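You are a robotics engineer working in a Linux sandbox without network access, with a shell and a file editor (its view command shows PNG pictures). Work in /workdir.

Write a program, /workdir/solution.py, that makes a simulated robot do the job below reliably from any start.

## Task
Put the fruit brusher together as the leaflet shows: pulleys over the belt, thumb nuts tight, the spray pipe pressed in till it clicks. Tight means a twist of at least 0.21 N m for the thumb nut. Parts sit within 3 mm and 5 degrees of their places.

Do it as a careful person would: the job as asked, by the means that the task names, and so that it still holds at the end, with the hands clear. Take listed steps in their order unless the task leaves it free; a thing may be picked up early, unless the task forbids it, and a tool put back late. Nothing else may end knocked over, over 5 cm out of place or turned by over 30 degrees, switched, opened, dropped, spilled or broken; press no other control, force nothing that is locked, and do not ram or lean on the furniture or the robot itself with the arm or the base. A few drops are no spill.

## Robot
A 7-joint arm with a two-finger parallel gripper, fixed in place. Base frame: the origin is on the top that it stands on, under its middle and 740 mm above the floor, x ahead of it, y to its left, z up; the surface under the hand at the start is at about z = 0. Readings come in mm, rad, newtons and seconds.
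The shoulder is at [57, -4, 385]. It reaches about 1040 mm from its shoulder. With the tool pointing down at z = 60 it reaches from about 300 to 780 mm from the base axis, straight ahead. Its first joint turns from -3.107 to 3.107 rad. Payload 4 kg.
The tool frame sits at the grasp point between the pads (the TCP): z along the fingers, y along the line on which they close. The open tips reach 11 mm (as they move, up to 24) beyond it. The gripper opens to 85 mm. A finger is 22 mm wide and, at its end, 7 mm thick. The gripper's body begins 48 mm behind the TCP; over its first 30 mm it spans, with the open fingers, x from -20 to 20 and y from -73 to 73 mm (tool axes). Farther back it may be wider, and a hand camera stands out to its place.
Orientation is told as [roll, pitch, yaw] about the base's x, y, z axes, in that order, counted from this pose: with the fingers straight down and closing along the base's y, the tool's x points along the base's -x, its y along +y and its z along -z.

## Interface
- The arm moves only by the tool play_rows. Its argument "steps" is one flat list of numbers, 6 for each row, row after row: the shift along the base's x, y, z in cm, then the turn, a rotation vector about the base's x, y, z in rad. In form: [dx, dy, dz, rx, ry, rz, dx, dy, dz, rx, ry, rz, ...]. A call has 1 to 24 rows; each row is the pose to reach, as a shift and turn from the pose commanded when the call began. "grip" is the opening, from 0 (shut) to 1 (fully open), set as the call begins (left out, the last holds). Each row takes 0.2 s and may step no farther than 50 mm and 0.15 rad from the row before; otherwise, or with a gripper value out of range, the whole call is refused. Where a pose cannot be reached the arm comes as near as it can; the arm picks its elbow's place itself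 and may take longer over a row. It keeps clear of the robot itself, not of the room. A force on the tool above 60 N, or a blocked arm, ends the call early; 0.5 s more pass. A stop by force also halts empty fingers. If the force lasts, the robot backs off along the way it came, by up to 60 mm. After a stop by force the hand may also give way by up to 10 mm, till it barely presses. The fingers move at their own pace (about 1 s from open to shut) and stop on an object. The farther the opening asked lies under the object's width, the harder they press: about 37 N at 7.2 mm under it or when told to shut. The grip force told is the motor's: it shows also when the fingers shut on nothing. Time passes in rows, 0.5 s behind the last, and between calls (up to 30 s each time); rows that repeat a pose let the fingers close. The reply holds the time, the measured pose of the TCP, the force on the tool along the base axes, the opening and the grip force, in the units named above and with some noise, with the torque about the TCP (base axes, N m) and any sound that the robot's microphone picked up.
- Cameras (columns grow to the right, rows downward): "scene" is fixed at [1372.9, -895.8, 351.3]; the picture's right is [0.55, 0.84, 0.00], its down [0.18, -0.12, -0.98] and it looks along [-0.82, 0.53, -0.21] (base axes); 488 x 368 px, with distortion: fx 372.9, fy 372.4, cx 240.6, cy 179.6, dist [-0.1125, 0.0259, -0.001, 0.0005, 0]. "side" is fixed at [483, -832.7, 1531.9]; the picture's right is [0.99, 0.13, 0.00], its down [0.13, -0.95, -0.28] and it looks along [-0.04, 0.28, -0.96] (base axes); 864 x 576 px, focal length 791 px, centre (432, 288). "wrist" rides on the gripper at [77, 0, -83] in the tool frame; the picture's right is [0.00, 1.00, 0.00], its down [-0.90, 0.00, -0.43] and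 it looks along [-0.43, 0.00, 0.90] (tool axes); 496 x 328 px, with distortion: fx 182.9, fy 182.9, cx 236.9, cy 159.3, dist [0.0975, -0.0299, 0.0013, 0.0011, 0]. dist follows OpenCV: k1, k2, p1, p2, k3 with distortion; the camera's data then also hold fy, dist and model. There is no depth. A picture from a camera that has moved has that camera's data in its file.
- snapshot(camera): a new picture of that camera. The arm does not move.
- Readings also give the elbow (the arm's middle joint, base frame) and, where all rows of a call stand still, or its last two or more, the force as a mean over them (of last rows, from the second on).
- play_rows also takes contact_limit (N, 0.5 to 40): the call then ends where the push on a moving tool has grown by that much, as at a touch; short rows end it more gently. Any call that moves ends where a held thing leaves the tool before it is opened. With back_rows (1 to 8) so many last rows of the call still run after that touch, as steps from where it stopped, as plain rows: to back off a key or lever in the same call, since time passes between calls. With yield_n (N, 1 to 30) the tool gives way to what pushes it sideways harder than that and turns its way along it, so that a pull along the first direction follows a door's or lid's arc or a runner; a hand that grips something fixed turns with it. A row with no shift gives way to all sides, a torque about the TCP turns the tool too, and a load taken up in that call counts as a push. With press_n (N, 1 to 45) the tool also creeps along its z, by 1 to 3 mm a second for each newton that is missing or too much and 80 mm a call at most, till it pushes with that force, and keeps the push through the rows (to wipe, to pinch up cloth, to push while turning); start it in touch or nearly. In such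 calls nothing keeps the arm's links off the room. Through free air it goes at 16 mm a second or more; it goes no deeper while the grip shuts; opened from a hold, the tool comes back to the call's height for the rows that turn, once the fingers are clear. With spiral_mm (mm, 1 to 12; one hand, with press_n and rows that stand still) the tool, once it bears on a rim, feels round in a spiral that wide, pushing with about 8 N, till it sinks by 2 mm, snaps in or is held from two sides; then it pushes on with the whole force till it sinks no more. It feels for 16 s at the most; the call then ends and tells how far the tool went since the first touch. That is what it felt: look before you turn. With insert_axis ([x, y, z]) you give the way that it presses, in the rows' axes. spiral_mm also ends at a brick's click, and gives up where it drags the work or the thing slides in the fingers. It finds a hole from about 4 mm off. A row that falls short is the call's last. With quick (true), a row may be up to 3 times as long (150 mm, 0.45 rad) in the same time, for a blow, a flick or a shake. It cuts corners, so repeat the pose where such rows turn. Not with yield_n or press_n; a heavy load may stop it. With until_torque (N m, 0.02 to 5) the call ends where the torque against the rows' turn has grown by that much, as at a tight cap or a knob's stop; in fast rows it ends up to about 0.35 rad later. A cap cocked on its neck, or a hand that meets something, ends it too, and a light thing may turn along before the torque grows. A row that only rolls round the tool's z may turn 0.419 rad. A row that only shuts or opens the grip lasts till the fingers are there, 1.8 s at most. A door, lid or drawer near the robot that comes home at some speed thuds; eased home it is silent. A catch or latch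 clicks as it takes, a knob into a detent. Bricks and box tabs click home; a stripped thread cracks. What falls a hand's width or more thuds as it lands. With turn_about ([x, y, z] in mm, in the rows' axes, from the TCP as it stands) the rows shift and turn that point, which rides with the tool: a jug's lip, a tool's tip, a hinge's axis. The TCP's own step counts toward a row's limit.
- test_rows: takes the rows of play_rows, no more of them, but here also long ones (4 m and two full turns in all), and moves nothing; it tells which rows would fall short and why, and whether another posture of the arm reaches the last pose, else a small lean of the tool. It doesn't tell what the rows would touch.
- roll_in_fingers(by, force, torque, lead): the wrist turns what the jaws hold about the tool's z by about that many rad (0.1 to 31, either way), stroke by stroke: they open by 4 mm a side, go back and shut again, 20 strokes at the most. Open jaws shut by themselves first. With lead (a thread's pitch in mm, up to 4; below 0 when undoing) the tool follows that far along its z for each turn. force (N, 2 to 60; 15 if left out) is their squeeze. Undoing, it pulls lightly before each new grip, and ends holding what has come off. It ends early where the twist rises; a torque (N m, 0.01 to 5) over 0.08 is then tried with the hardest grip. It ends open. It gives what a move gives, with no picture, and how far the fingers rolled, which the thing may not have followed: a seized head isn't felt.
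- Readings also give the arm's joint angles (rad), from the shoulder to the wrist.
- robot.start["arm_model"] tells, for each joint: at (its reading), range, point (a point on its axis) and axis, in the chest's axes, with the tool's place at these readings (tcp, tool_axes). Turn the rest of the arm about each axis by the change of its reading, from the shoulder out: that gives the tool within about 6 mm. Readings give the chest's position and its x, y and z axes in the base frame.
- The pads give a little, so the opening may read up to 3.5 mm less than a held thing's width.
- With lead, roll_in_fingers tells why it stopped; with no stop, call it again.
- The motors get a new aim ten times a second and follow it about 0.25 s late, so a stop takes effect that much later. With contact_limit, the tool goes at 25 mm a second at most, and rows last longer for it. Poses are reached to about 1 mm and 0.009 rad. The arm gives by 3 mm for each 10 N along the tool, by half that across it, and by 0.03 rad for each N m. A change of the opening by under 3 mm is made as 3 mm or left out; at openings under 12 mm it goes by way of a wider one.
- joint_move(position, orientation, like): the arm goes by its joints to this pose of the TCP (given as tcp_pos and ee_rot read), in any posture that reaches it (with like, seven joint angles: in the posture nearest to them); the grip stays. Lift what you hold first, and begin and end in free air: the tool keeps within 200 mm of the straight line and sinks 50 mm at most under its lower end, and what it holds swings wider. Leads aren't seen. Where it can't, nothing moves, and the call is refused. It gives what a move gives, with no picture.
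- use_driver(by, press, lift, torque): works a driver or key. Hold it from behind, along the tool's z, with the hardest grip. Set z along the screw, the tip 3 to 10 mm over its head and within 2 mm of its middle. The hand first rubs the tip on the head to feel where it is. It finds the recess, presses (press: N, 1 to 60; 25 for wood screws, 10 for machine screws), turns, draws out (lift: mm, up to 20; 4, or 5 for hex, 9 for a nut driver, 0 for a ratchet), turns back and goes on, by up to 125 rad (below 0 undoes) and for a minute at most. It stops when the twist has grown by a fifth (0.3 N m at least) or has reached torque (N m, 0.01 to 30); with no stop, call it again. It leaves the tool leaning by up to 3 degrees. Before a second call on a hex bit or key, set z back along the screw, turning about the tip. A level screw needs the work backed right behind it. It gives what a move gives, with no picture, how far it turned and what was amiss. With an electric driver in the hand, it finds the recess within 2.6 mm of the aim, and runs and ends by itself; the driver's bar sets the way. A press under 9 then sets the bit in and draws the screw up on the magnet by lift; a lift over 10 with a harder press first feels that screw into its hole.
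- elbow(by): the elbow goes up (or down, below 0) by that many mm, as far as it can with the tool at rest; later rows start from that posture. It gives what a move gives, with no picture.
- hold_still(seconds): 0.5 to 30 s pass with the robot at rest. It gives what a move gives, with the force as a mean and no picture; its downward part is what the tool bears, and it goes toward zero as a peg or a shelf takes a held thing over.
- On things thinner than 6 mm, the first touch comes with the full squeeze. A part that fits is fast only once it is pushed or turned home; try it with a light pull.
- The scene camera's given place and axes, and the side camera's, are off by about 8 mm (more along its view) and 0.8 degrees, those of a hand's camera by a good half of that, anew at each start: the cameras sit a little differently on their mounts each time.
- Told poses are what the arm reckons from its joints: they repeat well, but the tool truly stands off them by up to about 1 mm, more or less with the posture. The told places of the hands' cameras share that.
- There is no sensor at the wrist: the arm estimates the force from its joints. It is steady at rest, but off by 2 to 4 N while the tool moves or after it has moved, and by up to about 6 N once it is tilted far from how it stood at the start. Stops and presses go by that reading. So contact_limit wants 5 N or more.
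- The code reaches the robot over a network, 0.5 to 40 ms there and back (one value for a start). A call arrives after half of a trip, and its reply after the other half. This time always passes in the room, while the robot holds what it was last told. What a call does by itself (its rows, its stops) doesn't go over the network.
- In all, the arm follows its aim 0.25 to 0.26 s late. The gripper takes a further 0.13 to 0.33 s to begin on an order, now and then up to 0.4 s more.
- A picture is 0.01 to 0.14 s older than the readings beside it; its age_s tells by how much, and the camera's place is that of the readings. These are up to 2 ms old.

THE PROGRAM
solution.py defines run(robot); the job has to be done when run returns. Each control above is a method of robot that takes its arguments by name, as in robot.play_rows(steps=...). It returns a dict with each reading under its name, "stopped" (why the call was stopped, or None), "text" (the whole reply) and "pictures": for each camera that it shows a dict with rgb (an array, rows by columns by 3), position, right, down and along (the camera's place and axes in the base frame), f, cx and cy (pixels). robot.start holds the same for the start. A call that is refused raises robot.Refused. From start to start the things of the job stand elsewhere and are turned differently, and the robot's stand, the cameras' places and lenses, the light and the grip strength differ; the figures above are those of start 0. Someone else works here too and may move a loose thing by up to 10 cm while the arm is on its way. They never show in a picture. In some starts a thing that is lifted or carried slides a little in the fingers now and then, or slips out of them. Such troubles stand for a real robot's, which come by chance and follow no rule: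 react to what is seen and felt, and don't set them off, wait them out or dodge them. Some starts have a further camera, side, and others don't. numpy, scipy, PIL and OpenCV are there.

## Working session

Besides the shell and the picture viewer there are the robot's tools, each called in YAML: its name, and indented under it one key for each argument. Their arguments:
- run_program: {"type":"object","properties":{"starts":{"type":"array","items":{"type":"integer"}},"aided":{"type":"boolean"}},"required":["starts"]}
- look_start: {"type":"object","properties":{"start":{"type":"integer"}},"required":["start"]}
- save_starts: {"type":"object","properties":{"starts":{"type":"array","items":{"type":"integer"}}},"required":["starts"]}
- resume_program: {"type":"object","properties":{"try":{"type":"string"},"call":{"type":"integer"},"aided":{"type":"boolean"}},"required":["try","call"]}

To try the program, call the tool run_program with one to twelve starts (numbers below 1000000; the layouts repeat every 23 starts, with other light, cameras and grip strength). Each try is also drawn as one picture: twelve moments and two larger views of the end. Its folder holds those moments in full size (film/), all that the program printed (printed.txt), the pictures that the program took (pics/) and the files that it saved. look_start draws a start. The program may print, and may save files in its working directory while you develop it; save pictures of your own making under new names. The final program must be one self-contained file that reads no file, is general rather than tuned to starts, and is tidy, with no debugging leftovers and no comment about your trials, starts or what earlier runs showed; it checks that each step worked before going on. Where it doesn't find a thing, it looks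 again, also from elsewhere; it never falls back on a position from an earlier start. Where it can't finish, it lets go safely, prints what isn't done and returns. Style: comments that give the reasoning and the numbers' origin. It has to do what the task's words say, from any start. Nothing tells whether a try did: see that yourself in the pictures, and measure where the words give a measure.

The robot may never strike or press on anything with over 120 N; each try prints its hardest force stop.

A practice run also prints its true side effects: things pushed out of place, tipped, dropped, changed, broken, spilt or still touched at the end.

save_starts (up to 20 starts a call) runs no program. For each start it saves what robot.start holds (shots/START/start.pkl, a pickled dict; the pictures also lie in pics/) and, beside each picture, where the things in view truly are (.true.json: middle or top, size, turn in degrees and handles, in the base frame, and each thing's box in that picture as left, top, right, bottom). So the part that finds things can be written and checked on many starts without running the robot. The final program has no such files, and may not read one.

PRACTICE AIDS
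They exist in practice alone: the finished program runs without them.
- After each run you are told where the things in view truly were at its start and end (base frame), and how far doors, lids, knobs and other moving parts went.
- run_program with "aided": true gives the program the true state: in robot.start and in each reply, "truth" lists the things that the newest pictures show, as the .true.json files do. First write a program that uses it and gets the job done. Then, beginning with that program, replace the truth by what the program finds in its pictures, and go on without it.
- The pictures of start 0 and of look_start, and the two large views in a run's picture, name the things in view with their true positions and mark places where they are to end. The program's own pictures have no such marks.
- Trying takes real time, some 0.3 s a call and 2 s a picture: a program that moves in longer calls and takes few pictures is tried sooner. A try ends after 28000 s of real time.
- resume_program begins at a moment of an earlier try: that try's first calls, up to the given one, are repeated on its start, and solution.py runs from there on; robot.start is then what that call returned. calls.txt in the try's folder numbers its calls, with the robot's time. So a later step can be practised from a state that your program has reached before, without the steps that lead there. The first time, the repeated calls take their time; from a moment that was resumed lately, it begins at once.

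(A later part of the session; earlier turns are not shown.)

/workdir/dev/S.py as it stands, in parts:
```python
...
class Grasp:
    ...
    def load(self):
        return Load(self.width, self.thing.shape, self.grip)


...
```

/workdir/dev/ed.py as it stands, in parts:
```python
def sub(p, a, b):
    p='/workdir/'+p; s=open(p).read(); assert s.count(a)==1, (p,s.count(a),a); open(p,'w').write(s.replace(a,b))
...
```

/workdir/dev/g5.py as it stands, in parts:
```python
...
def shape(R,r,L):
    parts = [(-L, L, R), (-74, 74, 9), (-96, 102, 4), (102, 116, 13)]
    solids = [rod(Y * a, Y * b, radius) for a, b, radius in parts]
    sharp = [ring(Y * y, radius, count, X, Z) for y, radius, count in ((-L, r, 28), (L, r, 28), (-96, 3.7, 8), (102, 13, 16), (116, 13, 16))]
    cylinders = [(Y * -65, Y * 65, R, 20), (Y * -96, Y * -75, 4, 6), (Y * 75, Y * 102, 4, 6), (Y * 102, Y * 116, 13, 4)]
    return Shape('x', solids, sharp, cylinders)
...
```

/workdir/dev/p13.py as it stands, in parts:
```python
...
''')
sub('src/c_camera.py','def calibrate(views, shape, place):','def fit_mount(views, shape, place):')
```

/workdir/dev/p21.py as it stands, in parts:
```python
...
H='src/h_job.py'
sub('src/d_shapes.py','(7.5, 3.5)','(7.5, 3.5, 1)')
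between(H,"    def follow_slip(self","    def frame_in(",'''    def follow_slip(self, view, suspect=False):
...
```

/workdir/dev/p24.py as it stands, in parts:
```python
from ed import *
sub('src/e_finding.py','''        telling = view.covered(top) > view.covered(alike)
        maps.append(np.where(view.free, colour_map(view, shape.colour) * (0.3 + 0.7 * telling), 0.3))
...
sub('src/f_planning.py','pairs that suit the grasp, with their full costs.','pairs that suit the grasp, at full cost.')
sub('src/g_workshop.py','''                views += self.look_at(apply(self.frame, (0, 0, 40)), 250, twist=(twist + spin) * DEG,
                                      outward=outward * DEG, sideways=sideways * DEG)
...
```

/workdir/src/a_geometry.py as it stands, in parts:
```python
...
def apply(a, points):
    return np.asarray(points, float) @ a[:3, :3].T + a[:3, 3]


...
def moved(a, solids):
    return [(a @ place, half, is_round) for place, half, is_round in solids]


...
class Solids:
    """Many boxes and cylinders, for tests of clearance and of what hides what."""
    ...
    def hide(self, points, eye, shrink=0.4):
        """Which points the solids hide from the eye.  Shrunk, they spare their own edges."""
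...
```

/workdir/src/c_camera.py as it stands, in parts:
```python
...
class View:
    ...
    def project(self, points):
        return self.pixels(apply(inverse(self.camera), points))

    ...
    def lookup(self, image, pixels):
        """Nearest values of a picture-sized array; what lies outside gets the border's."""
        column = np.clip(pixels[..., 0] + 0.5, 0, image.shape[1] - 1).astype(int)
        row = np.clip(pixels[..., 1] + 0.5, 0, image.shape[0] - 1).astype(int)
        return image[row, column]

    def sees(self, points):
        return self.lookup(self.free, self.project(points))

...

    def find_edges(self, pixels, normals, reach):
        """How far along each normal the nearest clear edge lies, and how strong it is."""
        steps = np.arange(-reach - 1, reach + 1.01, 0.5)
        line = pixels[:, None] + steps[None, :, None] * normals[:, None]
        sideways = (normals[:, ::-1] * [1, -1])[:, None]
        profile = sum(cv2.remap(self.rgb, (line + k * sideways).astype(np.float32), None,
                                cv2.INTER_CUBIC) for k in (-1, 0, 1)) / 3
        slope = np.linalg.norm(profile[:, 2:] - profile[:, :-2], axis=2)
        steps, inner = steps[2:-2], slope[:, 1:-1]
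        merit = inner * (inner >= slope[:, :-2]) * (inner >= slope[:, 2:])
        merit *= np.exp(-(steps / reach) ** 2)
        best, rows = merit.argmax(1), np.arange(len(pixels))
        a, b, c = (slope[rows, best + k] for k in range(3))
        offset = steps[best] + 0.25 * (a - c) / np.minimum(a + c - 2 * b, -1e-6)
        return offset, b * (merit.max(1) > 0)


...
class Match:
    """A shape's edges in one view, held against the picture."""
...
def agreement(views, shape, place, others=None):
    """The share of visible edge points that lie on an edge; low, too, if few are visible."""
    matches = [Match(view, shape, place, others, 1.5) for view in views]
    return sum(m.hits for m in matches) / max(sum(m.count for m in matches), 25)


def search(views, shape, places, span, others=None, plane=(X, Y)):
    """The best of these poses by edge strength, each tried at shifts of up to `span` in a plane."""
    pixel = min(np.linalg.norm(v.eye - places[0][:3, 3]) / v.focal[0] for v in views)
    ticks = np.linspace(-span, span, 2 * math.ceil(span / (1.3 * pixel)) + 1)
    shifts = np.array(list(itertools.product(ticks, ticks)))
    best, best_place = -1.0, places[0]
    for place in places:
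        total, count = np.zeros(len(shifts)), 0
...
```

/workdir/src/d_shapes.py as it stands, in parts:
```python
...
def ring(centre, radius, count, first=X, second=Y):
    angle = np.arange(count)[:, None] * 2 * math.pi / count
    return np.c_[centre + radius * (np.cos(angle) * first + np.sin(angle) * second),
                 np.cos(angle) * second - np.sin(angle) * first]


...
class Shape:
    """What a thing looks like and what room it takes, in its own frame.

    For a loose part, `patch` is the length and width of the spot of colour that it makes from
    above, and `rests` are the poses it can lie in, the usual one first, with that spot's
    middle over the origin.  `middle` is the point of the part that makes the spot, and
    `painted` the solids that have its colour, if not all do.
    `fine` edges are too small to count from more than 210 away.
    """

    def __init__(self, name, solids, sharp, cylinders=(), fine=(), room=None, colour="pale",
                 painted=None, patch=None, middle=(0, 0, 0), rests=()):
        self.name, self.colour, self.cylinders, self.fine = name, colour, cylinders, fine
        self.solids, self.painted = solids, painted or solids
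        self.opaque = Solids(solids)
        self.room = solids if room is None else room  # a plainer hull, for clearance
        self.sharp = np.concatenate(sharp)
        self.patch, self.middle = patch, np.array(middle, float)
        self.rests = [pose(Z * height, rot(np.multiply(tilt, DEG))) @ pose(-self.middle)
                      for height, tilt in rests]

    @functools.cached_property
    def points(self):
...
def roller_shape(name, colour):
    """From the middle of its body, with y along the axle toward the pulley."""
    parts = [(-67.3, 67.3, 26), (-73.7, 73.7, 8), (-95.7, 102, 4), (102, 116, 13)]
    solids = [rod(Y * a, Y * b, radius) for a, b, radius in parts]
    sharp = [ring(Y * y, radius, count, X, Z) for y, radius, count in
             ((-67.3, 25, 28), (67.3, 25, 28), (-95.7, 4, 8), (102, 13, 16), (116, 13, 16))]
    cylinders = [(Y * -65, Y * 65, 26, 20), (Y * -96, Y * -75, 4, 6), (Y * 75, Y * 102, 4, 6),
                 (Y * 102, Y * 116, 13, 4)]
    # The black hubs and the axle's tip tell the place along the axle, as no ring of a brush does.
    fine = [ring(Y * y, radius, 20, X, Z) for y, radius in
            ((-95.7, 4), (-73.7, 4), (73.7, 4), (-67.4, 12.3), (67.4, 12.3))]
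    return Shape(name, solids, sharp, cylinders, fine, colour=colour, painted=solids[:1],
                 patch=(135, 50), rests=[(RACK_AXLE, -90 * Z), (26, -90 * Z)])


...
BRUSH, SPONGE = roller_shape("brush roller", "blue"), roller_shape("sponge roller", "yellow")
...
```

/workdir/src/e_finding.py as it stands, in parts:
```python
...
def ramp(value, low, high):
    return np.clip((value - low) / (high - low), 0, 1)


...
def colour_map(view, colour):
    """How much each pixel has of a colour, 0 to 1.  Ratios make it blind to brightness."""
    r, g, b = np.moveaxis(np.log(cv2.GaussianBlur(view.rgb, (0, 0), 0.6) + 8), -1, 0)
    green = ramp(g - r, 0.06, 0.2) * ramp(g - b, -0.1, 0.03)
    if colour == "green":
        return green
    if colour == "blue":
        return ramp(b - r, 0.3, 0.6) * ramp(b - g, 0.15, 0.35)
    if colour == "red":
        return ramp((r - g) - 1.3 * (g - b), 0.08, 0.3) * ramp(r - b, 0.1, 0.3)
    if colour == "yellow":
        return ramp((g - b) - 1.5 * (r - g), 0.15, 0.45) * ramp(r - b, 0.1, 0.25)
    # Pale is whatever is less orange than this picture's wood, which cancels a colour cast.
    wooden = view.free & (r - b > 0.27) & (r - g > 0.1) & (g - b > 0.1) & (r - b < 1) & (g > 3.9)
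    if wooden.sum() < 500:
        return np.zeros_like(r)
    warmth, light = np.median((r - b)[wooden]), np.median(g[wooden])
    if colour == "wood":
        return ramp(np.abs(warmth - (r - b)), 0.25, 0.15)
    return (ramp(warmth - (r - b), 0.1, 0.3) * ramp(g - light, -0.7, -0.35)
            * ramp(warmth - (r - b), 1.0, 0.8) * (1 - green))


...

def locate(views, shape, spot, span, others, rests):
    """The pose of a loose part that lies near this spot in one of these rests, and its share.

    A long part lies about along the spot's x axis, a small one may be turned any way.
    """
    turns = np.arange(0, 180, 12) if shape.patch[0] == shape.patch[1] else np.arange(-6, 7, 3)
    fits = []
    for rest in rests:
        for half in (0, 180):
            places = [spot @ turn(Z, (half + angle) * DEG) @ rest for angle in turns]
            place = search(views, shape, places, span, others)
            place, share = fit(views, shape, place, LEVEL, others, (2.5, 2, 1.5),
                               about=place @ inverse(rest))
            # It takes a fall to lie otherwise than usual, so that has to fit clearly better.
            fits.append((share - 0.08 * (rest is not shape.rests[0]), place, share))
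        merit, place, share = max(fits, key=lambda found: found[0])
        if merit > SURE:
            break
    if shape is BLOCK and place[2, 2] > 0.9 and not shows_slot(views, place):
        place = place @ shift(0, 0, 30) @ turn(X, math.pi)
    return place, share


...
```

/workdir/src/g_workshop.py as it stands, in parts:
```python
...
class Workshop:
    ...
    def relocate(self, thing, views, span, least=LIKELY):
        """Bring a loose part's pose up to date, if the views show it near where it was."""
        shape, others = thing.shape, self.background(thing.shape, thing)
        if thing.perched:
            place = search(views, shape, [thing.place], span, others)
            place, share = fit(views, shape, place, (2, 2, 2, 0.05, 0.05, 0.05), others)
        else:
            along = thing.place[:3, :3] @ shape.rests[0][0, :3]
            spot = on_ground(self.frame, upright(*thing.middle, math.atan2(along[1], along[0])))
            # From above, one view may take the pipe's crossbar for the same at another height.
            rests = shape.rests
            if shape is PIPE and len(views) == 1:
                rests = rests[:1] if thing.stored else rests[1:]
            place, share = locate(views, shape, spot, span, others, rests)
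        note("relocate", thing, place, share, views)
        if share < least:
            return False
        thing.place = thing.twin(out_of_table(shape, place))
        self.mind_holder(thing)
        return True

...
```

```bash
cd /workdir; cat src/f_planning.py
```

```text
# ----------------------------------------------------------------------------- planning

TABLE = [box((-1500, 1500), (-1500, 1500), (-50, 0))]
ROOM = 20.0  # clearance on the way between two places; the arm lags and cuts corners


class Load:
    """What sweeps through the room with the tool: the hand, and a part in it if there is one."""

    def __init__(self, opening, shape=None, grip=None):
        self.hand = hand_points(round(opening))
        self.all = self.hand
        if shape is not None:
            self.all = np.r_[self.hand, apply(inverse(grip), shape.points)]


def in_reach(tool):
    """The wrist must be within the arm's span, and not so near that the elbow is at its end."""
    return 275 < wrist_span(tool) < ARM_SPAN


def trace(kinematics, joints, path, obstacles):
    """The joints at the path's end, or None if the arm cannot follow it with its links clear."""
    for tool in path:
        joints = kinematics.solve(joints, tool)
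        if joints is None:
            return None
        if obstacles.clearance(kinematics.link_points(joints), 60) < LINK_RADIUS + 5:
            return None
    return joints


def route(kinematics, start, joints, goal, load, obstacles, floor=30.0):
    """The lowest free path from start to goal and the joints at its end, or None.

    It also keeps clear of the height `floor`, under which things may be that aren't known.
    """
    def gaps(tool):
        points = apply(tool, load.all)
        return np.array([obstacles.clearance(points, ROOM), points[:, 2].min() - floor])

    ends = [(tool, gaps(tool)) for tool in (start, goal)]

    def free(tool):
        # Near an end the path need not have more room than that end has.
        need = [np.minimum(gap - 0.5 + 0.2 * apart(tool, end)[0], ROOM) for end, gap in ends]
        return (gaps(tool) >= np.minimum(*need)).all()

    for rise, bulge in ((0, 0), (1, 0), (25, 0), (50, 0), (80, 0), (120, 0), (80, 50), (120, -50),
                        (170, 0), (150, 100), (230, 0), (300, 0)):
        path = swing(start, joints, goal, rise, bulge)
        if not all(map(in_reach, path[1:])):
            continue
        steps = (straight(a, b, 24, 0.08) for a, b in zip([start] + path, path))
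        if all(map(free, itertools.chain.from_iterable(steps))):
            arrived = trace(kinematics, joints, path, obstacles)
            if arrived is not None:
                return path, arrived
    return None


def viewpoints(target, distance, twist=0.0, outward=12 * DEG, sideways=0.0):
    """Tool poses that show the target from this distance, nearest to the wished-for first."""
    bearing = polar(pose(target, DOWN))[0]
    changes = itertools.product(range(-50, 51, 10), (0, -20, 20), (0, -50, 50))
    for lean, side, spin in sorted(changes, key=lambda c: abs(c[0]) + 1.2 * abs(c[1]) + abs(c[2])):
        tool = from_polar([bearing, 0, 0, wrap(twist + spin * DEG), sideways + side * DEG,
                           -outward - lean * DEG])
        tool[:3, 3] = target - tool[:3, :3] @ (CAMERA + distance * SIGHT)
        if in_reach(tool):
            yield tool


BACK = 55.0   # the hand looks at a part from this far back along its fingers
PEEK = 12.0   # a held part is measured this far above its first possible touch
RELEASE = 8.0  # the fingers open by this much to let go
RISE = 45.0   # a part is lifted by this much before it is carried off


def lean_of(tool):
    return math.acos(np.clip(-tool[2, 2], -1, 1))


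def strain(tool):
    """How unhandy a pose is: leaning, wound up in the wrist, or at the end of the reach."""
    return ((lean_of(tool) / 0.5) ** 2 + (polar(tool)[3] / 2.6) ** 4
            + max(0, wrist_span(tool) - 690) / 25)


class Grasp:
    """A way to hold a part: `grip` is the tool's pose in the part's frame.

    Jaws that come askew first turn the part square to them, to the pose `squared`.
    """

    def __init__(self, thing, tool, squared, width, cost, fitting):
        self.thing, self.width, self.cost = thing, width, cost
        self.grip, self.squaring = inverse(squared) @ tool, inverse(thing.place) @ squared
        self.askew = apart(squared, thing.place)[1] > 4 * DEG
        self.fitting = fitting and not self.askew  # whether the part can be put in with it
        self.slant = math.acos(np.clip(-self.grip[2, 2], -1, 1))
        self.opening, self.escape, self.deep = None, None, False  # the planner fills these in

    @property
    def tool(self):
        return self.thing.place @ self.squaring @ self.grip

    def close(self):
        self.thing.place, self.squaring = self.thing.place @ self.squaring, np.eye(4)
        self.thing.perched = False

    def resting(self, tip=0.0):
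        """The part's axes if it is set down after about this turn round the jaws' axis."""
        lying = (self.thing.place @ self.squaring)[:3, :3]
        return self.thing.handling.levelled(rot(self.tool[:3, 1] * tip) @ lying)

    def righted(self):
        """The same for a turn that rights a fallen part, if the hand then clears the table.

        Beside a small part it does up to a lean of 66 degrees.  The pipe is tall enough for the
        hand to lie on its side, so it can be turned about its crossbar.
        """
        lying = self.resting()
        if self.thing.shape is PIPE:
            return arc(lying[:, 2], Z) @ lying
        for axes in map(self.resting, (90 * DEG, -90 * DEG)):
            if axes[2, 2] > lying[2, 2] + 0.5 and (axes @ self.grip[:3, :3])[2, 2] < -0.4:
                return axes
        return None

    @property
    def lift(self):
        """Straight up out of the notches of a rack, then on with a step aside if need be.

        From deep between other things it goes twice as high, to have room to swing.
        """
        corners = [(0, 15), (0.65, 16), (1, RISE)] + [(1, 2 * RISE)] * self.deep
        return [pose(share * self.escape) @ raised(self.tool, height) for share, height in corners]

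    @property
    def load(self):
        return Load(self.width, self.thing.shape, self.grip)


def grasps(thing):
    """The grasps that are within reach, the handiest first."""
    handling, result = thing.handling, []
    points, length = apply(thing.place, thing.shape.points), thing.place[:3, :3] @ handling.length
    for (jaw, (axis, width)), offset in itertools.product(
            enumerate(handling.jaws + handling.other_jaws), handling.offsets):
        across = unit(np.cross(length, Z + 1e-6)) if axis is None else thing.place[:3, :3] @ axis
        if abs(across[2]) > 0.45:
            continue
        point = thing.middle + offset * length
        if axis is not None:
            point[2] = points[np.linalg.norm((points - point)[:, :2], axis=1) < 20, 2].max()
            point[2] -= handling.sink
        for skew in handling.skews:
            closing = rot(Z * skew) @ unit(across * [1, 1, 0])
            squared = pose(point, arc(across, closing)) @ pose(-point) @ thing.place
            yaw = math.atan2(-closing[0], closing[1])
            for flip, roll, pitch, (k, bite) in itertools.product(
                    (0, math.pi), handling.rolls, handling.pitches, enumerate(handling.bites)):
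                axes = rot(Z * (yaw + flip)) @ rot(X * roll) @ rot(Y * pitch) @ DOWN
                tool = pose(point + axes[:, 2] * (bite - finger_tip(width)), axes)
                if in_reach(tool):
                    eye = np.abs(apply(inverse(squared) @ tool, CAMERA)[:2])
                    cost = (strain(tool) + 0.7 * k + abs(offset) / 20 + abs(skew) / 0.1 + width / 50
                            + np.maximum(handling.eye - eye, 0).sum() / 8)
                    fitting = jaw < len(handling.jaws)
                    result.append(Grasp(thing, tool, squared, width, cost, fitting))
    return sorted(result, key=lambda grasp: grasp.cost)


class Planner:
    """Plans how one part gets from where it lies to one of several goals."""

    def __init__(self, kinematics, thing, scenery, holders):
        self.kinematics, self.thing = kinematics, thing
        self.scenery = Solids(scenery)
        self.others = Solids(scenery + holders + TABLE)
        self.itself = Solids(moved(thing.place, thing.shape.room))
        self.all = Solids(scenery + holders + TABLE + moved(thing.place, thing.shape.room))

    def clear(self, tools, points, margin, solids=None):
        return all(in_reach(tool) and (solids or self.others).clearance(
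            apply(tool, points), margin + 1) >= margin for tool in tools)

    def can_take(self, grasp):
        """Whether the hand gets to the part and away with it; settles the opening and escape."""
        way = [backed(grasp.tool, distance) for distance in np.linspace(0, BACK, 5)]
        if not self.clear(way[:1], hand_points(round(grasp.width)), 2):
            return False
        points = apply(inverse(grasp.tool) @ self.thing.place, self.thing.shape.points)
        width = 2 * np.abs(points[np.abs(points[:, 0]) < 15, 1]).max()
        for gap in (9, 6.5, 4):
            grasp.opening = round(min(width, grasp.width + 16) + 2 * gap)
            hand = hand_points(grasp.opening)
            if self.clear(way, hand, 2.5) and self.clear(way, hand, 2, self.itself):
                break
        else:
            return False
        # A roller's end may lie under the robot's plate.  Just out of its notches it has 12 mm
        # of play along its axle, and more than that along the rack.
        load, across = grasp.load, unit(grasp.tool[:3, 1] * [1, 1, 0])
        escapes = [12 * np.cross(Z, across)] + [step * across for step in (12, 30, 55, 85)]
        room = min(2, self.scenery.clearance(apply(grasp.tool, load.all)) - 0.1)
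        for grasp.escape in [0 * X] + [side * step for step in escapes for side in (1, -1)]:
            way = straight(*grasp.lift[1:3], 7)
            if self.clear(way, load.hand, 2) and self.clear(way, load.all, room, self.scenery):
                higher = straight(way[-1], raised(way[-1], RISE), 7)
                grasp.deep = (not self.clear(way[-1:], load.all, ROOM)
                              and self.clear(higher[-1:], load.all, ROOM)
                              and self.clear(higher, load.all, 2))
                return True
        return False

    def can_put(self, grasp, goal):
        """Whether the hand gets down to the goal with the part, opens there and comes away."""
        tool = goal @ grasp.grip
        down = [raised(tool, height) for height in (0, 15, 30, 50, 75)]
        away = [backed(tool, distance) for distance in np.linspace(0, BACK, 5)]
        return (self.clear(away, hand_points(round(grasp.width + RELEASE)), 1.2)
                and self.clear(down, hand_points(round(grasp.width)), 1.2))

    def carry(self, grasp, start, joints, goal, height):
        """The path that brings the held part to this height over the goal, or None."""
        tool = goal @ grasp.grip
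        high = raised(tool, height + 25)
        way = route(self.kinematics, start, joints, high, grasp.load, self.others)
        if way and trace(self.kinematics, way[1], straight(high, tool) + [backed(tool, BACK)],
                         self.others) is not None:
            return way[0] + straight(high, raised(tool, height), 13)
        return None

    def best_goals(self, grasp, goals, count):
        """The handiest few of these (cost, goal) pairs that suit the grasp, at full cost."""
        ranked = [(cost + strain(goal @ grasp.grip), goal) for cost, goal in goals
                  if (goal @ grasp.grip)[2, 2] < 0.2 and in_reach(goal @ grasp.grip)]
        ranked.sort(key=lambda pair: pair[0])
        return list(itertools.islice((p for p in ranked if self.can_put(grasp, p[1])), count))

    def plan(self, start, joints, candidates, goals_for, height):
        """A grasp, the path to where it is looked at, and a goal; or None."""
        takeable = filter(self.can_take, candidates)
        for _ in range(6 if self.thing.perched else 3):
            batch = [(grasp, self.best_goals(grasp, goals_for(grasp), 3))
                     for grasp in itertools.islice(takeable, 10)]
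            batch = [(grasp, goals) for grasp, goals in batch if goals]
            for grasp, goals in sorted(batch, key=lambda pair: pair[0].cost + pair[1][0][0]):
                path, lifted = self.reach_for(grasp, start, joints)
                for _, goal in goals if path else []:
                    if self.carry(grasp, grasp.lift[-1], lifted, goal, height):
                        return grasp, path, goal
        return None

    def reach_for(self, grasp, start, joints):
        """The path to where the part is looked at, and the joints once it is lifted."""
        hover = backed(grasp.tool, BACK)
        way = route(self.kinematics, start, joints, hover, Load(grasp.opening), self.all)
        lifted = trace(self.kinematics, way[1], straight(hover, grasp.tool) + grasp.lift,
                       self.others) if way else None
        return (None, None) if lifted is None else (way[0], lifted)

    def plan_slide(self, start, joints, goal):
        """A grasp with which to slide the part level to the goal, and the path to it; or None."""
        places = straight(self.thing.place, goal, 20)
        for grasp in itertools.islice(filter(self.can_take, grasps(self.thing)), 40):
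            way = [place @ grasp.grip for place in places]
            if self.clear(way, hand_points(round(grasp.width)), 5) and self.can_put(grasp, goal):
                path, lifted = self.reach_for(grasp, start, joints)
                way = [grasp.tool] + way + [backed(way[-1], BACK)]
                if path and trace(self.kinematics, lifted, way, self.others) is not None:
                    return grasp, path
        return None


def stand_places(start, others, table):
    """Places to which the pipe's stand can slide without touching anything, the nearest first."""
    points = np.r_[PIPE.points[::3], skin(PIPE_STAND, 12)]
    corners = skin(PIPE_STAND, 300)
    room = min(others.clearance(apply(start, points)) - 0.5, 8)
    moves = itertools.product(range(-120, 121, 30), range(-210, 211, 30), range(-80, 81, 20))
    for x, y, angle in sorted(moves, key=lambda m: math.hypot(m[0], m[1], 1.5 * m[2]))[1:]:
        goal = start @ upright(x, y, 0, angle * DEG)
        if inset(table, apply(goal, corners)) > 15 and all(
                others.clearance(apply(place, points), 9) >= room
                for place in straight(start, goal, 10, 0.1)):
            yield goal
```

```bash
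cd /workdir/dev; cat > p25.py <<'EOF'
from ed import *
sub('src/d_shapes.py', '''    `fine` edges are too small to count from more than 210 away.
    """

    def __init__(self, name, solids, sharp, cylinders=(), fine=(), room=None, colour="pale",
                 painted=None, patch=None, middle=(0, 0, 0), rests=()):
        self.name, self.colour, self.cylinders, self.fine = name, colour, cylinders, fine
        self.solids, self.painted = solids, painted or solids
''', '''    `fine` edges are too small to count from more than 210 away.  `black` points lie inside a
    black piece that is outside the painted ones.
    """

    def __init__(self, name, solids, sharp, cylinders=(), fine=(), room=None, colour="pale",
                 painted=None, black=None, patch=None, middle=(0, 0, 0), rests=()):
        self.name, self.colour, self.cylinders, self.fine = name, colour, cylinders, fine
        self.solids, self.painted, self.black = solids, painted or solids, black
''')
sub('src/d_shapes.py', '''    return Shape(name, solids, sharp, cylinders, fine, colour=colour, painted=solids[:1],
                 patch=(135, 50), rests''', '''    pulley = np.concatenate([ring(Y * y, 7, 8, X, Z)[:, :3] for y in (106, 112)])
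    return Shape(name, solids, sharp, cylinders, fine, colour=colour, painted=solids[:1],
                 black=pulley, patch=(135, 50), rests''')
sub('src/c_camera.py', '''    """The share of visible edge points that lie on an edge; low, too, if few are visible."""
    matches = [Match(view, shape, place, others, 1.5) for view in views]
    return sum(m.hits for m in matches) / max(sum(m.count for m in matches), 25)
''', '''    """The share of visible edge points that lie on an edge; low, too, if few are visible.

    A black pulley has no edges against a dark ground, so by these alone a roller may fit better
    the wrong way round.  A light spot where the pulley should be takes up to 0.4 off.
    """
    matches = [Match(view, shape, place, others, 1.5) for view in views]
    share = sum(m.hits for m in matches) / max(sum(m.count for m in matches), 25)
    if shape.black is not None:
        light = np.concatenate([view.lightness(shape, place, others) for view in views])
        share -= 0.4 * ramp(light.sum() / max(len(light), 6), 0.3, 0.9)
    return share
''')
sub('src/c_camera.py', '''    def find_edges(self, pixels, normals, reach):
''', '''    def lightness(self, shape, place, others):
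        """How far from black, 0 to 1, those of the shape's black points look that are in sight."""
        points = apply(place, shape.black)
        keep = self.sees(points) & ~Solids(moved(place, shape.painted)).hide(points, self.eye)
        if others is not None:
            keep &= ~others.hide(points, self.eye)
        return self.lookup(colour_map(self, "light"), self.project(points[keep]))

    def find_edges(self, pixels, normals, reach):
''')
sub('src/e_finding.py', '''    if colour == "wood":
''', '''    if colour == "light":  # black has at most about half the wood's red, even where it shines
        return ramp(r - np.median(r[wooden]), -0.65, -0.4)
    if colour == "wood":
''')
sub('src/e_finding.py', '''def locate(views, shape, spot, span, others, rests):
    """The pose of a loose part that lies near this spot in one of these rests, and its share.

    A long part lies about along the spot's x axis, a small one may be turned any way.
    """''', '''def locate(views, shape, spot, span, others, rests, reversal=0.0):
    """The pose of a loose part that lies near this spot in one of these rests, and its share.

    A long part lies about along the spot's x axis, a small one may be turned any way.
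    To count as lying end for end it has to fit better by `reversal`.
    """''')
sub('src/e_finding.py', '''            fits.append((share - 0.08 * (rest is not shape.rests[0]), place, share))
''', '''            price = 0.08 * (rest is not shape.rests[0]) + reversal * bool(half)
            fits.append((share - price, place, share))
''')
sub('src/g_workshop.py', '''            place, share = locate(views, shape, spot, span, others, rests)
''', '''            # Only a roller's ends differ, and one view may not show them.
            reversal = 0.15 if shape in (BRUSH, SPONGE) else 0.0
            place, share = locate(views, shape, spot, span, others, rests, reversal)
''')
EOF
python p25.py && python build.py rec r_job && cat rec.py | head -120; cat /workdir/src/a_geometry.py | sed -n 90,203p
```

```text
# development recorder
import pickle, time
SHOTS, CALLS, NOTES, PERCH = [], [], [], []
LOG = open('log.txt', 'w')
np.set_printoptions(precision=1, suppress=True, linewidth=200)
def log(*a):
    print(f"{CALLS[-1]['t'] if CALLS else 0:.0f}s c{NCALL[0]} v{len(SHOTS)-1}", *a, file=LOG, flush=True)
NCALL = [0]
_init = View.__init__
def _view(self, picture, tool, opening, mount):
    _init(self, picture, tool, opening, mount); NCALL[0] += 1
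    p = {k: v for k, v in picture.items() if k != 'rgb'}
    self.index = len(SHOTS); SHOTS.append((p, tool, opening, NCALL[0]))
View.__init__ = _view
_read = Arm.read
def _read2(self, reply):
    _read(self, reply)
    if hasattr(self, 'aim'): NCALL[0] += 1
    for l in reply['text'].splitlines():
        if 'heard' in l: log('   ', l)
Arm.read = _read2
_play = Arm.play
def _play2(self, path, **o):
    try: w = _play(self, path, **o)
    except Dropped as e: log('   DROP', self.tool[:3, 3], self.width, o, str(e)[:150]); raise
    CALLS.append(dict(t=self.reply['time_s'], n=len(path), o=o, why=w, goal=path[-1], tool=self.tool, q=self.joints, w=self.width, f=self.reply['wrist_force'], cpu=time.process_time(), c=NCALL[0]))
    if w and 'as much as was asked' not in w: log('   STOP', w[:110], self.tool[:3,3], self.reply['wrist_force'])
    return w
Arm.play = _play2
def rel(a, b):
    d = inverse(a) @ b
    return np.r_[d[:3, 3], rotvec(d) / DEG]
def extra(reply):
    return [l[:160] for l in reply['text'].splitlines() if not l.startswith(('time_s','tcp_','ee_rot','ft_t','grasp_f','joint','elbow','chest'))]
def note(kind, *a):
    if kind == 'plan':
        g, goal, seat, arm = a
        log(f"PLAN {g.thing.shape.name} at {g.thing.middle} up {g.thing.place[2,2]:.0f} r{polar(g.tool)[1]:.0f} lean {lean_of(g.tool)/DEG:.0f}>{lean_of(goal@g.grip)/DEG:.0f} w{g.width}/{g.opening} {'skew' if g.askew else ''} to {seat[:3,3] if seat is not None else ('table', goal[:3,3])} q3 {arm.joints[2]:.1f}")
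    elif kind == 'relocate':
        t, place, share, views = a
        p = min((place @ w for w in t.handling.twins), key=lambda w: apart(w, t.place)[1])
        log(f"  reloc {t.shape.name} {share:.2f}", rel(t.place, p)); NOTES.append((kind, views[0].index, t.shape.name, place, share))
    elif kind == 'frame':
        place, share, view, others, old = a
        log(f"  frame {share:.2f}", rel(old, place)); NOTES.append((kind, view.index, 'frame', place, share))
    elif kind == 'held':
        g, exp, seen, share, slid, better, view, slipped, last = a
        if not last and g.thing.shape is not PIPE: return
        log(f"  held {share:.2f}", rel(exp, seen), f"slid {better:.2f}", rel(exp, slid), 'SLID' if slipped else ''); NOTES.append((kind, view.index, g.thing.shape.name, seen, share)); NOTES.append(('slid', view.index, g.thing.shape.name, slid, better))
    elif kind in ('insert', 'spiral'):
        log(' ', kind, a[1], a[2], a[3]['wrist_force'], [l for l in extra(a[3]) if 'went' in l] if kind == 'spiral' else '')
    elif kind == 'inspect':
        t, seat, place, share, view, others = a
        log(f"  inspect {share:.2f}", rel(seat, place)); NOTES.append((kind, view.index, t.shape.name, place, share))
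    elif kind == 'screw':
        log('  screw', a[0][:3, 3], a[1]['stopped'], [l for l in extra(a[1]) if 'rolled' in l])
    elif kind == 'perched':
        sh, place, share, views, near, job = a
        log('  perched', sh.name, round(share, 2), None if place is None else rel(job.frame, place)); NOTES.extend((kind, v.index, sh.name, place, share) for v in views)
        PERCH.append(dict(name=sh.name, views=[v.index for v in views], near=near, things=[(t.shape.name, t.place, t.fitted) for t in job.things], racked=job.racked, stand=job.stand))
    elif kind == 'slide':
        log('SLIDE', a[0][:3, 3], rel(a[0], a[1]))
    elif kind == 'twist':
        if 'TWIST' in globals():
            arm = a[0].arm; arm.grip(0); t0 = arm.tool; T = lambda: round(arm.reply['ft_torque'][2], 2); out = [T()]; base = arm.aim
            for k in range(1, 9):
                arm.play([base @ turn(Z, 0.015 * k)] * 3); out.append(T())
                if abs(out[-1] - out[0]) > 0.3: break
            log('  twist', out, rel(t0, arm.tool)); arm.play([base])
    elif kind == 'setback':
        log('SETBACK', a[0])
    else:
        log(kind, *a)
def dump(job, **more):
    pickle.dump(dict(perch=PERCH, shots=SHOTS, calls=CALLS, notes=NOTES, mount=job.mount, frame=job.frame, leaflet=job.leaflet, table=job.table, world=getattr(job, 'world', None), things=[(t.shape.name, t.place, t.fitted) for t in job.things], start={k: v for k, v in job.robot.start.items() if k != 'pictures'}, **more), open('rec.pkl', 'wb'))
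_survey = Workshop.survey
def _survey2(self):
    _survey(self); self.world = [(t.shape.name, t.place) for t in self.things]
    log('survey', self.frame[:3, 3], self.mount[:3, 3], cv2.minAreaRect(self.table)[1], [s.name[0] for s in self.order], len(self.things))
Workshop.survey = _survey2
    return np.asarray(points, float) @ a[:3, :3].T + a[:3, 3]


def orthonormal(axes):
    u, _, v = np.linalg.svd(axes)
    return u @ v


def yaw_of(a):
    return math.atan2(a[1, 0], a[0, 0])


def apart(a, b):
    """Distance and angle between two poses."""
    cosine = (np.sum(a[:3, :3] * b[:3, :3]) - 1) / 2
    return np.linalg.norm(a[:3, 3] - b[:3, 3]), math.acos(np.clip(cosine, -1, 1))


def within(a, b, distance, angle):
    return all(np.less(apart(a, b), (distance, angle)))


def straight(a, b, step=45.0, step_angle=0.14):
    """Poses on the straight way from a (left out) to b."""
    distance, angle = apart(a, b)
    count = max(1, math.ceil(max(distance / step, angle / step_angle)))
    way, twist = b[:3, 3] - a[:3, 3], rotvec(b @ inverse(a))
    return [pose(a[:3, 3] + way * t, rot(twist * t) @ a[:3, :3])
            for t in np.arange(1, count + 1) / count]


def box(xs, ys, zs):
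    """A solid as (pose, half sizes, is it round): a box between these bounds."""
    bounds = np.array([xs, ys, zs], float)
    return pose(bounds.mean(1)), np.ptp(bounds, axis=1) / 2, False


def rod(a, b, radius):
    """A solid cylinder from a to b."""
    a, b = np.array(a, float), np.array(b, float)
    along = unit(b - a)
    across = unit(np.cross(along, X if abs(along[0]) < 0.9 else Y))
    axes = np.column_stack([across, np.cross(along, across), along])
    return pose((a + b) / 2, axes), np.array([radius, radius, np.linalg.norm(b - a) / 2]), True


def moved(a, solids):
    return [(a @ place, half, is_round) for place, half, is_round in solids]


def skin(solids, step):
    """Points on the surfaces of the solids, at most about `step` apart."""
    result = []
    for place, half, is_round in solids:
        ticks = [np.linspace(-h, h, math.ceil(2 * h / step) + 1) for h in half]
        points = np.array(list(itertools.product(*ticks)))
        points = points[(np.abs(points) > half - 1e-6).any(1)]
        if is_round:
            radius = np.hypot(points[:, 0], points[:, 1])
            points[:, :2] *= np.minimum(1, half[0] / np.maximum(radius, 1e-6))[:, None]
        result.append(apply(place, points))
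    return np.concatenate(result)


class Solids:
    """Many boxes and cylinders, for tests of clearance and of what hides what."""

    def __init__(self, solids):
        self.centre = np.array([s[0][:3, 3] for s in solids])
        self.axes = np.array([s[0][:3, :3] for s in solids])
        self.half = np.array([s[1] for s in solids])
        self.round = np.array([s[2] for s in solids])
        self.extent = np.einsum("mij,mj->mi", np.abs(self.axes), self.half)

    def near(self, low, high):
        return np.flatnonzero(((self.centre + self.extent > low)
                               & (self.centre - self.extent < high)).all(1))

    def clearance(self, points, most=25.0):
        """Least distance of the points from the solids: below 0 inside, `most` at most."""
        least = most
        for i in self.near(points.min(0) - most, points.max(0) + most):
            out = np.abs((points - self.centre[i]) @ self.axes[i])
            if self.round[i]:
                out[:, 0] = np.hypot(out[:, 0], out[:, 1])
                out[:, 1] = 0
            out -= self.half[i]
            worst = np.maximum(np.maximum(out[:, 0], out[:, 1]), out[:, 2])
            if worst.min() < 0:
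                least = min(least, worst.min())
            elif worst.min() < least:
                least = min(least, np.linalg.norm(np.maximum(out[worst < least], 0), axis=1).min())
        return least

    def hide(self, points, eye, shrink=0.4):
        """Which points the solids hide from the eye.  Shrunk, they spare their own edges."""
        hidden = np.zeros(len(points), bool)
        if len(points) == 0:
            return hidden
        for i in self.near(np.minimum(points.min(0), eye), np.maximum(points.max(0), eye)):
            origin = (eye - self.centre[i]) @ self.axes[i]
            ray = (points - eye) @ self.axes[i] + 1e-9
            half = self.half[i] - shrink
            a, b = (-half - origin) / ray, (half - origin) / ray
            enter, leave = np.minimum(a, b), np.maximum(a, b)
            if self.round[i]:
                square = (ray[:, :2] ** 2).sum(1)
                middle = -(ray[:, :2] @ origin[:2]) / square
                spread = middle ** 2 - (origin[:2] @ origin[:2] - half[0] ** 2) / square
                spread = np.sqrt(np.maximum(spread, 0))
                enter[:, :2], leave[:, :2] = (middle - spread)[:, None], (middle + spread)[:, None]
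            enter, leave = enter.max(1), leave.min(1)
            hidden |= (leave > np.maximum(enter, 0)) & (enter < 1)
        return hidden
```

```bash
cd /workdir; ls runs | tail -50 | tr '\n' ' '; ls runs/043_start711; ls shots | tr '\n' ' '; ls shots/0/pics; python - <<'EOF'
import json,glob
f=sorted(glob.glob('/workdir/shots/0/pics/*side.true.json'))[0]
for t in json.load(open(f)):
    if 'roller' in str(t): print(t)
EOF
```

```text
020_start308 020_start311 020_start317 020_start319 020_start321 021_start236 022_start460 022_start463 022_start466 022_start469 022_start472 022_start473 022_start474 022_start475 022_start478 022_start479 022_start480 022_start482 023_start478 024_start466 025_start466 026_start466 027_start478 028_start478 029_start472 030_start480 031_start469 032_start482 033_start473 034_start460 035_start473 036_start473 037_start472 038_start469 039_start480 040_start472 041_start469 042_start460 043_start474 043_start691 043_start692 043_start694 043_start695 043_start697 043_start698 043_start700 043_start701 043_start706 043_start707 043_start711 calls.txt
film
film.png
log.txt
pics
printed.txt
rec.pkl
solution.py
0 1 10 11 12 13 14 15 16 17 18 19 2 20 21 22 23 24 3 4 46 5 6 7 8 9 000_scene.json
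000_scene.png
000_scene.true.json
000_side.json
000_side.png
000_side.true.json
000_wrist.json
000_wrist.png
000_wrist.true.json
```

```bash
cd /workdir; cat runs/043_start474/log.txt | sed -n '/PLAN clamp/,$p' | head -60; cat dev/m2.py; cat dev/mock.py
```

```text
497s c266 v65 PLAN clamp bar at [726.4 -37.9   7.8] up 1 r668 lean 0>0 w20/38  to [ 0. 85. 75.] q3 -0.8
502s c269 v66   reloc clamp bar 1.00 [-0.2  0.5  0.3 -0.  -0.   0.1]
509s c274 v66     heard: thud
509s c274 v66    DROP [631.7  67.4 175.7] 0.0 {} stopped in row 6: the held thing left the tool; the commanded pose is now the measured one
509s c274 v66 SETBACK stopped in row 6: the held thing left the tool; the commanded pose is now the measured one
522s c281 v69   reloc clamp bar 0.82 [ 0.1  0.2 -0.4 -0.   0.   0. ]
522s c281 v69 PLAN clamp bar at [912.  209.    8.1] up 1 r866 lean 39>39 w20/38  to ('table', array([646.6, 258.7,   3. ])) q3 0.2
528s c284 v70   reloc clamp bar 0.99 [-0.3  0.2 -0.3 -0.   0.   0. ]
540s c290 v71   held 0.92 [ 0.4 -0.3 -0.2  0.  -0.2  0.1] slid 0.93 [ 0.4 -0.3 -0.2 -0.  -0.1  0.1] 
546s c295 v72   reloc clamp bar 0.99 [-0.1 -0.7 -0.3 -0.  -0.   0. ]
546s c295 v72 PLAN clamp bar at [647.1 259.2   8. ] up 1 r642 lean 0>0 w20/38  to [ 0. 85. 75.] q3 1.0
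550s c298 v73   reloc clamp bar 1.00 [-0.7 -0.1  0.2  0.   0.   0. ]
561s c304 v74   held 0.90 [-0.1  0.3  0.5 -0.   0.3 -0.1] slid 0.90 [-0.2  0.3  0.6  0.   0.3 -0.1] 
561s c304 v74   frame 0.83 [-0.3 -0.6 -0.1 -0.   0.  -0. ]
565s c306 v74   insert 0 [-0.2  0.2 -1.5] [2.8, 0.4, 0.4] 
568s c309 v75   frame 0.88 [-0.2 -0.4  0.  -0.1  0.   0. ]
568s c309 v75   inspect 0.95 [ 0.5 -0.1  1.9 -0.  -0.4 -0.2]
571s c311 v75 SETBACK no clamp bar can be found and reached
586s c318 v78   reloc clamp bar 0.84 [  -0.1    0.1   15.9    0.  -180.     0. ]
589s c320 v78 SETBACK no clamp bar can be found and reached
601s c326 v81   reloc clamp bar 1.00 [-0.2  0.2  0.   0.  -0.   0. ]
604s c328 v81 SETBACK no clamp bar can be found and reached
615s c334 v84   reloc clamp bar 0.88 [-0.2  0.1 -0.2 -0.   0.   0. ]
618s c336 v84 SETBACK no clamp bar can be found and reached
630s c342 v87   reloc clamp bar 0.84 [-0.1  0.1 -0.2  0.  -0.   0. ]
633s c344 v87 END Not fitted: spray pipe (1 of 1), clamp bar (1 of 2), thumb nut (2 of 2)
# mock: one part lies fallen at a random free place; how many moves till it is in?
from mock import *
W=pickle.load(open('worlds.pkl','rb')); keys=list(W); SH={s.name:s for s in COUNTS}
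name,rest,n=sys.argv[1],int(sys.argv[2]),int(sys.argv[3]); shape=[s for s in COUNTS if s.name.startswith(name)][0]; rng=np.random.default_rng(rest)
order=[BLOCK,BRUSH,SPONGE,BAR,NUT,PIPE]
for k in range(n):
    path=keys[rng.integers(len(keys))]; r=Robot(W[path][3]); j=M(r); j.W=W[path]; j.survey(); t=time.time()
    for sh in order[:order.index(shape)+1]:
        seats={BRUSH:AXLES[:2],SPONGE:AXLES[2:]}.get(sh,SEATS[sh]); L=j.loose(sh)
        for th,seat in list(zip(L,seats))[sh is shape:]: th.place=j.frame@seat; th.fitted=True
        if sh is shape: thing,seat=L[0],seats[0]
    R=shape.rests[rest] if rest<len(shape.rests) else shift(0,0,30)@turn(X,np.pi)
    while 1:
        p=on_ground(j.frame,j.frame@upright(rng.uniform(-330,330),rng.uniform(-240,200),0,rng.uniform(0,7)))@R
        if Solids(j.scenery(thing)+j.holders).clearance(apply(p,shape.points)+[0,0,.3])>0 and inset(j.table,apply(p,shape.points[::9]))>0: break
    thing.place=p; print(name,rest,apply(inverse(j.frame),thing.middle)[:2].round(),end=' ')
    try: j.persist(lambda: j.fit_one([(shape,seat)])); print('ok %.0f'%(time.time()-t))
    except GiveUp as e: print("GIVEUP %.0f"%(time.time()-t))
import S, sys, time, pickle, numpy as np
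from S import *
np.set_printoptions(precision=2,suppress=True,linewidth=200)
class Robot:
    class Refused(Exception): pass
    def __init__(s,start):
        s.start=start; s.k=Kinematics(start); s.q=np.array(start['joint angles']); s.aim=s.k.forward(s.q)[0]; s.w=85; s.t=0; s.hold=0; s.qmax=np.zeros(7); s.ease=0
    def reply(s,why=None):
        s.qmax=np.maximum(s.qmax,abs(s.q))
        return dict(tcp_pos=s.aim[:3,3],ee_rot=Rotation.from_matrix(s.aim[:3,:3]@DOWN).as_euler('xyz'),grip_width=s.w,text='heard: snap',wrist_force=0,stopped=why,time_s=s.t,**{'joint angles':s.q})
    def play_rows(s,steps,grip=None,**o):
        a=s.aim; last=a
        if grip is not None: s.w=max(grip*85,s.hold); s.t+=.6
        for r in np.reshape(steps,(-1,6)):
            g=pose(a[:3,3]+10*r[:3],rot(r[3:])@a[:3,:3]); d=apart(g,last); assert d[0]<50 and d[1]<.15,d; last=g
            q=s.k.solve(s.q,g); s.t+=max(.2,d[0]/25*('contact_limit' in o))
            if q is None: return s.reply('out of reach')
            s.q=q; s.aim=g; s.qmax=np.maximum(s.qmax,abs(s.q))
        s.t+=.5
        return s.reply()
    def roll_in_fingers(s,**o): s.t+=200; return s.reply('twist')
    def joint_move(s,position,orientation,like):
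        q=np.array(like); s.ease+=1
        for g in straight(s.k.forward(q)[0],s.aim): q=s.k.solve(q,g)
        s.q=q; return s.reply()
class M(Job):
    def look(s): return None
    def relocate(s,t,*a): s.mind_holder(t); return True
    def measure(s,goal,suspect): return goal@s.held.grip
    def confirm(s,t,seat): t.place=s.frame@seat; return True
    def follow_slip(s,v): return s.arm.tool@inverse(s.held.grip)
    def take(s,g,p): s.robot.hold=g.width; return Job.take(s,g,p)
    def hunt(s,*a): pass
    def survey(s):
        arm=s.arm; arm.go(raised(arm.aim, max(0, 390 - arm.aim[2, 3])))
        if arm.joints[1] < 0 or abs(arm.joints[2]) > 1.3: arm.ease_posture()
        s.frame,s.leaflet,items,_=s.W; s.order=[BRUSH,BRUSH,SPONGE,SPONGE]
        for n,p in items:
            t=Thing([k for k in COUNTS if k.name==n][0],p); s.things.append(t); s.mind_holder(t)
        c=[apply(s.frame, (x, y, 0)) for x in (-627, 610) for y in (-262, 455)]
        s.table=cv2.convexHull(np.array(c,np.float32)[:,:2].copy()); s.rest()
def note(kind,*a):
    if kind=='plan':
        g,goal,seat,arm=a; r=polar(g.tool)[1]
        print(f"{g.thing.shape.name[:2] if seat is not None else g.thing.shape.name[:2].upper()}{r:.0f}/{lean_of(g.tool)/DEG:.0f}>{lean_of(goal@g.grip)/DEG:.0f}{'k' if g.askew else ''}",end=' ',flush=True)
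    if kind=='slide': d=inverse(a[0])@a[1]; print('SLIDE',d[:2,3].round(),round(yaw_of(d)/DEG),end=' ')
    if kind=='setback': print('!',a[0],end=' ')
S.note=note
if __name__=='__main__':
  W=pickle.load(open('worlds.pkl','rb'))
  for path in list(W)[int(sys.argv[1]):int(sys.argv[2])]:
    r=Robot(W[path][3]); j=M(r); j.W=W[path]; t=time.time(); print('L',int(path.split('start')[-1])%23,end=': ')
    try: j.assemble()
    except GiveUp as e: print('GIVEUP',e,[(t.shape.name,t.middle.round()) for t in j.things if not t.fitted][-3:])
    print(j.report()[:30],f'| sim {r.t:.0f} cpu {time.time()-t:.0f} ease {r.ease}',r.qmax)
```

```bash
cd /workdir; python - <<'EOF'
import json,glob
f=sorted(glob.glob('/workdir/shots/0/pics/*side.true.json'))[0]
d=json.load(open(f))
print(str(d)[:900])
for k in range(23):
    out={}
    for f in glob.glob(f'/workdir/shots/{k}/pics/*.true.json'):
        d=json.load(open(f))
        d=d if isinstance(d,list) else d[list(d)[0]]
        for t in d:
            if 'roller' in t.get('name','') or 'frame' in t.get('name',''): out[t['name']]=t.get('turned',t.get('turn'))
    print(k,out)
EOF
```

```text
{'time_s': 0.0, 'things': [{'name': 'bearing block', 'centre': [647.0, -196.0, 15.0], 'size': [28.0, 19.0, 30.0], 'yaw': 0.0, 'tilt': 0, 'foot_top_z': [0.0, 30.0], 'box': [547, 204, 563, 219]}, {'name': 'bearing block', 'centre': [663.0, -290.0, 15.0], 'size': [28.0, 19.0, 30.0], 'yaw': 92.0, 'tilt': 0, 'foot_top_z': [0.0, 30.0], 'box': [552, 246, 565, 264]}, {'name': 'bearing block', 'centre': [943.0, -180.0, 15.0], 'size': [28.0, 19.0, 30.0], 'yaw': 85.0, 'tilt': 0, 'foot_top_z': [0.0, 30.0], 'box': [692, 212, 707, 231]}, {'name': 'bearing block', 'centre': [539.0, -172.0, 15.0], 'size': [28.0, 19.0, 30.0], 'yaw': 97.0, 'tilt': 0, 'foot_top_z':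 [0.0, 30.0], 'box': [499, 185, 509, 204]}, {'name': 'bearing block', 'centre': [685.0, -474.0, 15.0], 'size': [28.0, 19.0, 30.0], 'yaw': -48.0, 'tilt': 0, 'foot_top_z': [0.0, 30.0], 'box': [553, 335, 571, 355]}, {'name': 'bearing block', 'centreTraceback (most recent call last):
  File "<stdin>", line 10, in <module>
TypeError: 'float' object is not iterable
```

```bash
cd /workdir; python - <<'EOF'
import json,glob
for k in range(23):
    out={}
    for f in glob.glob(f'/workdir/shots/{k}/pics/*.true.json'):
        for t in json.load(open(f))['things']:
            if 'roller' in t['name'] or 'frame' in t['name']: out[(t['name'][:6],tuple(t['centre'][:2]))]=t['yaw']
    print(k,[(a[0],b) for a,b in out.items()])
EOF
```

```text
0 [('brush ', -12.0), ('brush ', -12.0), ('sponge', -12.0), ('sponge', -12.0)]
1 [('brush ', 50.0), ('brush ', 50.0), ('sponge', 50.0), ('sponge', 50.0)]
2 [('brush ', 43.0), ('brush ', 43.0), ('sponge', 43.0), ('sponge', 43.0)]
3 [('brush ', 63.0), ('brush ', 63.0), ('sponge', 63.0), ('sponge', 63.0)]
4 [('brush ', 51.0), ('brush ', 51.0), ('sponge', 51.0), ('sponge', 51.0)]
5 [('brush ', 34.0), ('brush ', 34.0), ('sponge', 34.0), ('sponge', 34.0)]
6 [('brush ', 40.0), ('brush ', 40.0), ('sponge', 40.0), ('sponge', 40.0)]
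7 [('brush ', 40.0), ('brush ', 40.0), ('sponge', 40.0), ('sponge', 40.0)]
8 [('brush ', 56.0), ('brush ', 56.0), ('sponge', 56.0), ('sponge', 56.0)]
9 [('brush ', -165.0), ('brush ', -165.0), ('sponge', -165.0), ('sponge', -165.0)]
10 [('brush ', 36.0), ('brush ', 36.0), ('sponge', 36.0), ('sponge', 36.0)]
11 [('brush ', 5.0), ('brush ', 5.0), ('sponge', 5.0), ('sponge', 5.0)]
12 [('brush ', 178.0), ('brush ', 178.0), ('sponge', 178.0), ('sponge', 178.0)]
13 [('brush ', -19.0), ('brush ', -19.0), ('sponge', -19.0), ('sponge', -19.0)]
14 [('brush ', 36.0), ('brush ', 36.0), ('sponge', 36.0), ('sponge', 36.0)]
15 [('brush ', 61.0), ('brush ', 61.0), ('sponge', 61.0), ('sponge', 61.0)]
16 [('brush ', 43.0), ('brush ', 43.0), ('sponge', 43.0), ('sponge', 43.0)]
17 [('brush ', 45.0), ('brush ', 45.0), ('sponge', 45.0), ('sponge', 45.0)]
18 [('brush ', 4.0), ('brush ', 4.0), ('sponge', 4.0), ('sponge', 4.0)]
19 [('brush ', 36.0), ('brush ', 36.0), ('sponge', 36.0), ('sponge', 36.0)]
20 [('brush ', 67.0), ('brush ', 67.0), ('sponge', 67.0), ('sponge', 67.0)]
21 [('brush ', 47.0), ('brush ', 47.0), ('sponge', 47.0), ('sponge', 47.0)]
22 [('brush ', 40.0), ('brush ', 40.0), ('sponge', 40.0), ('sponge', 40.0)]
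```

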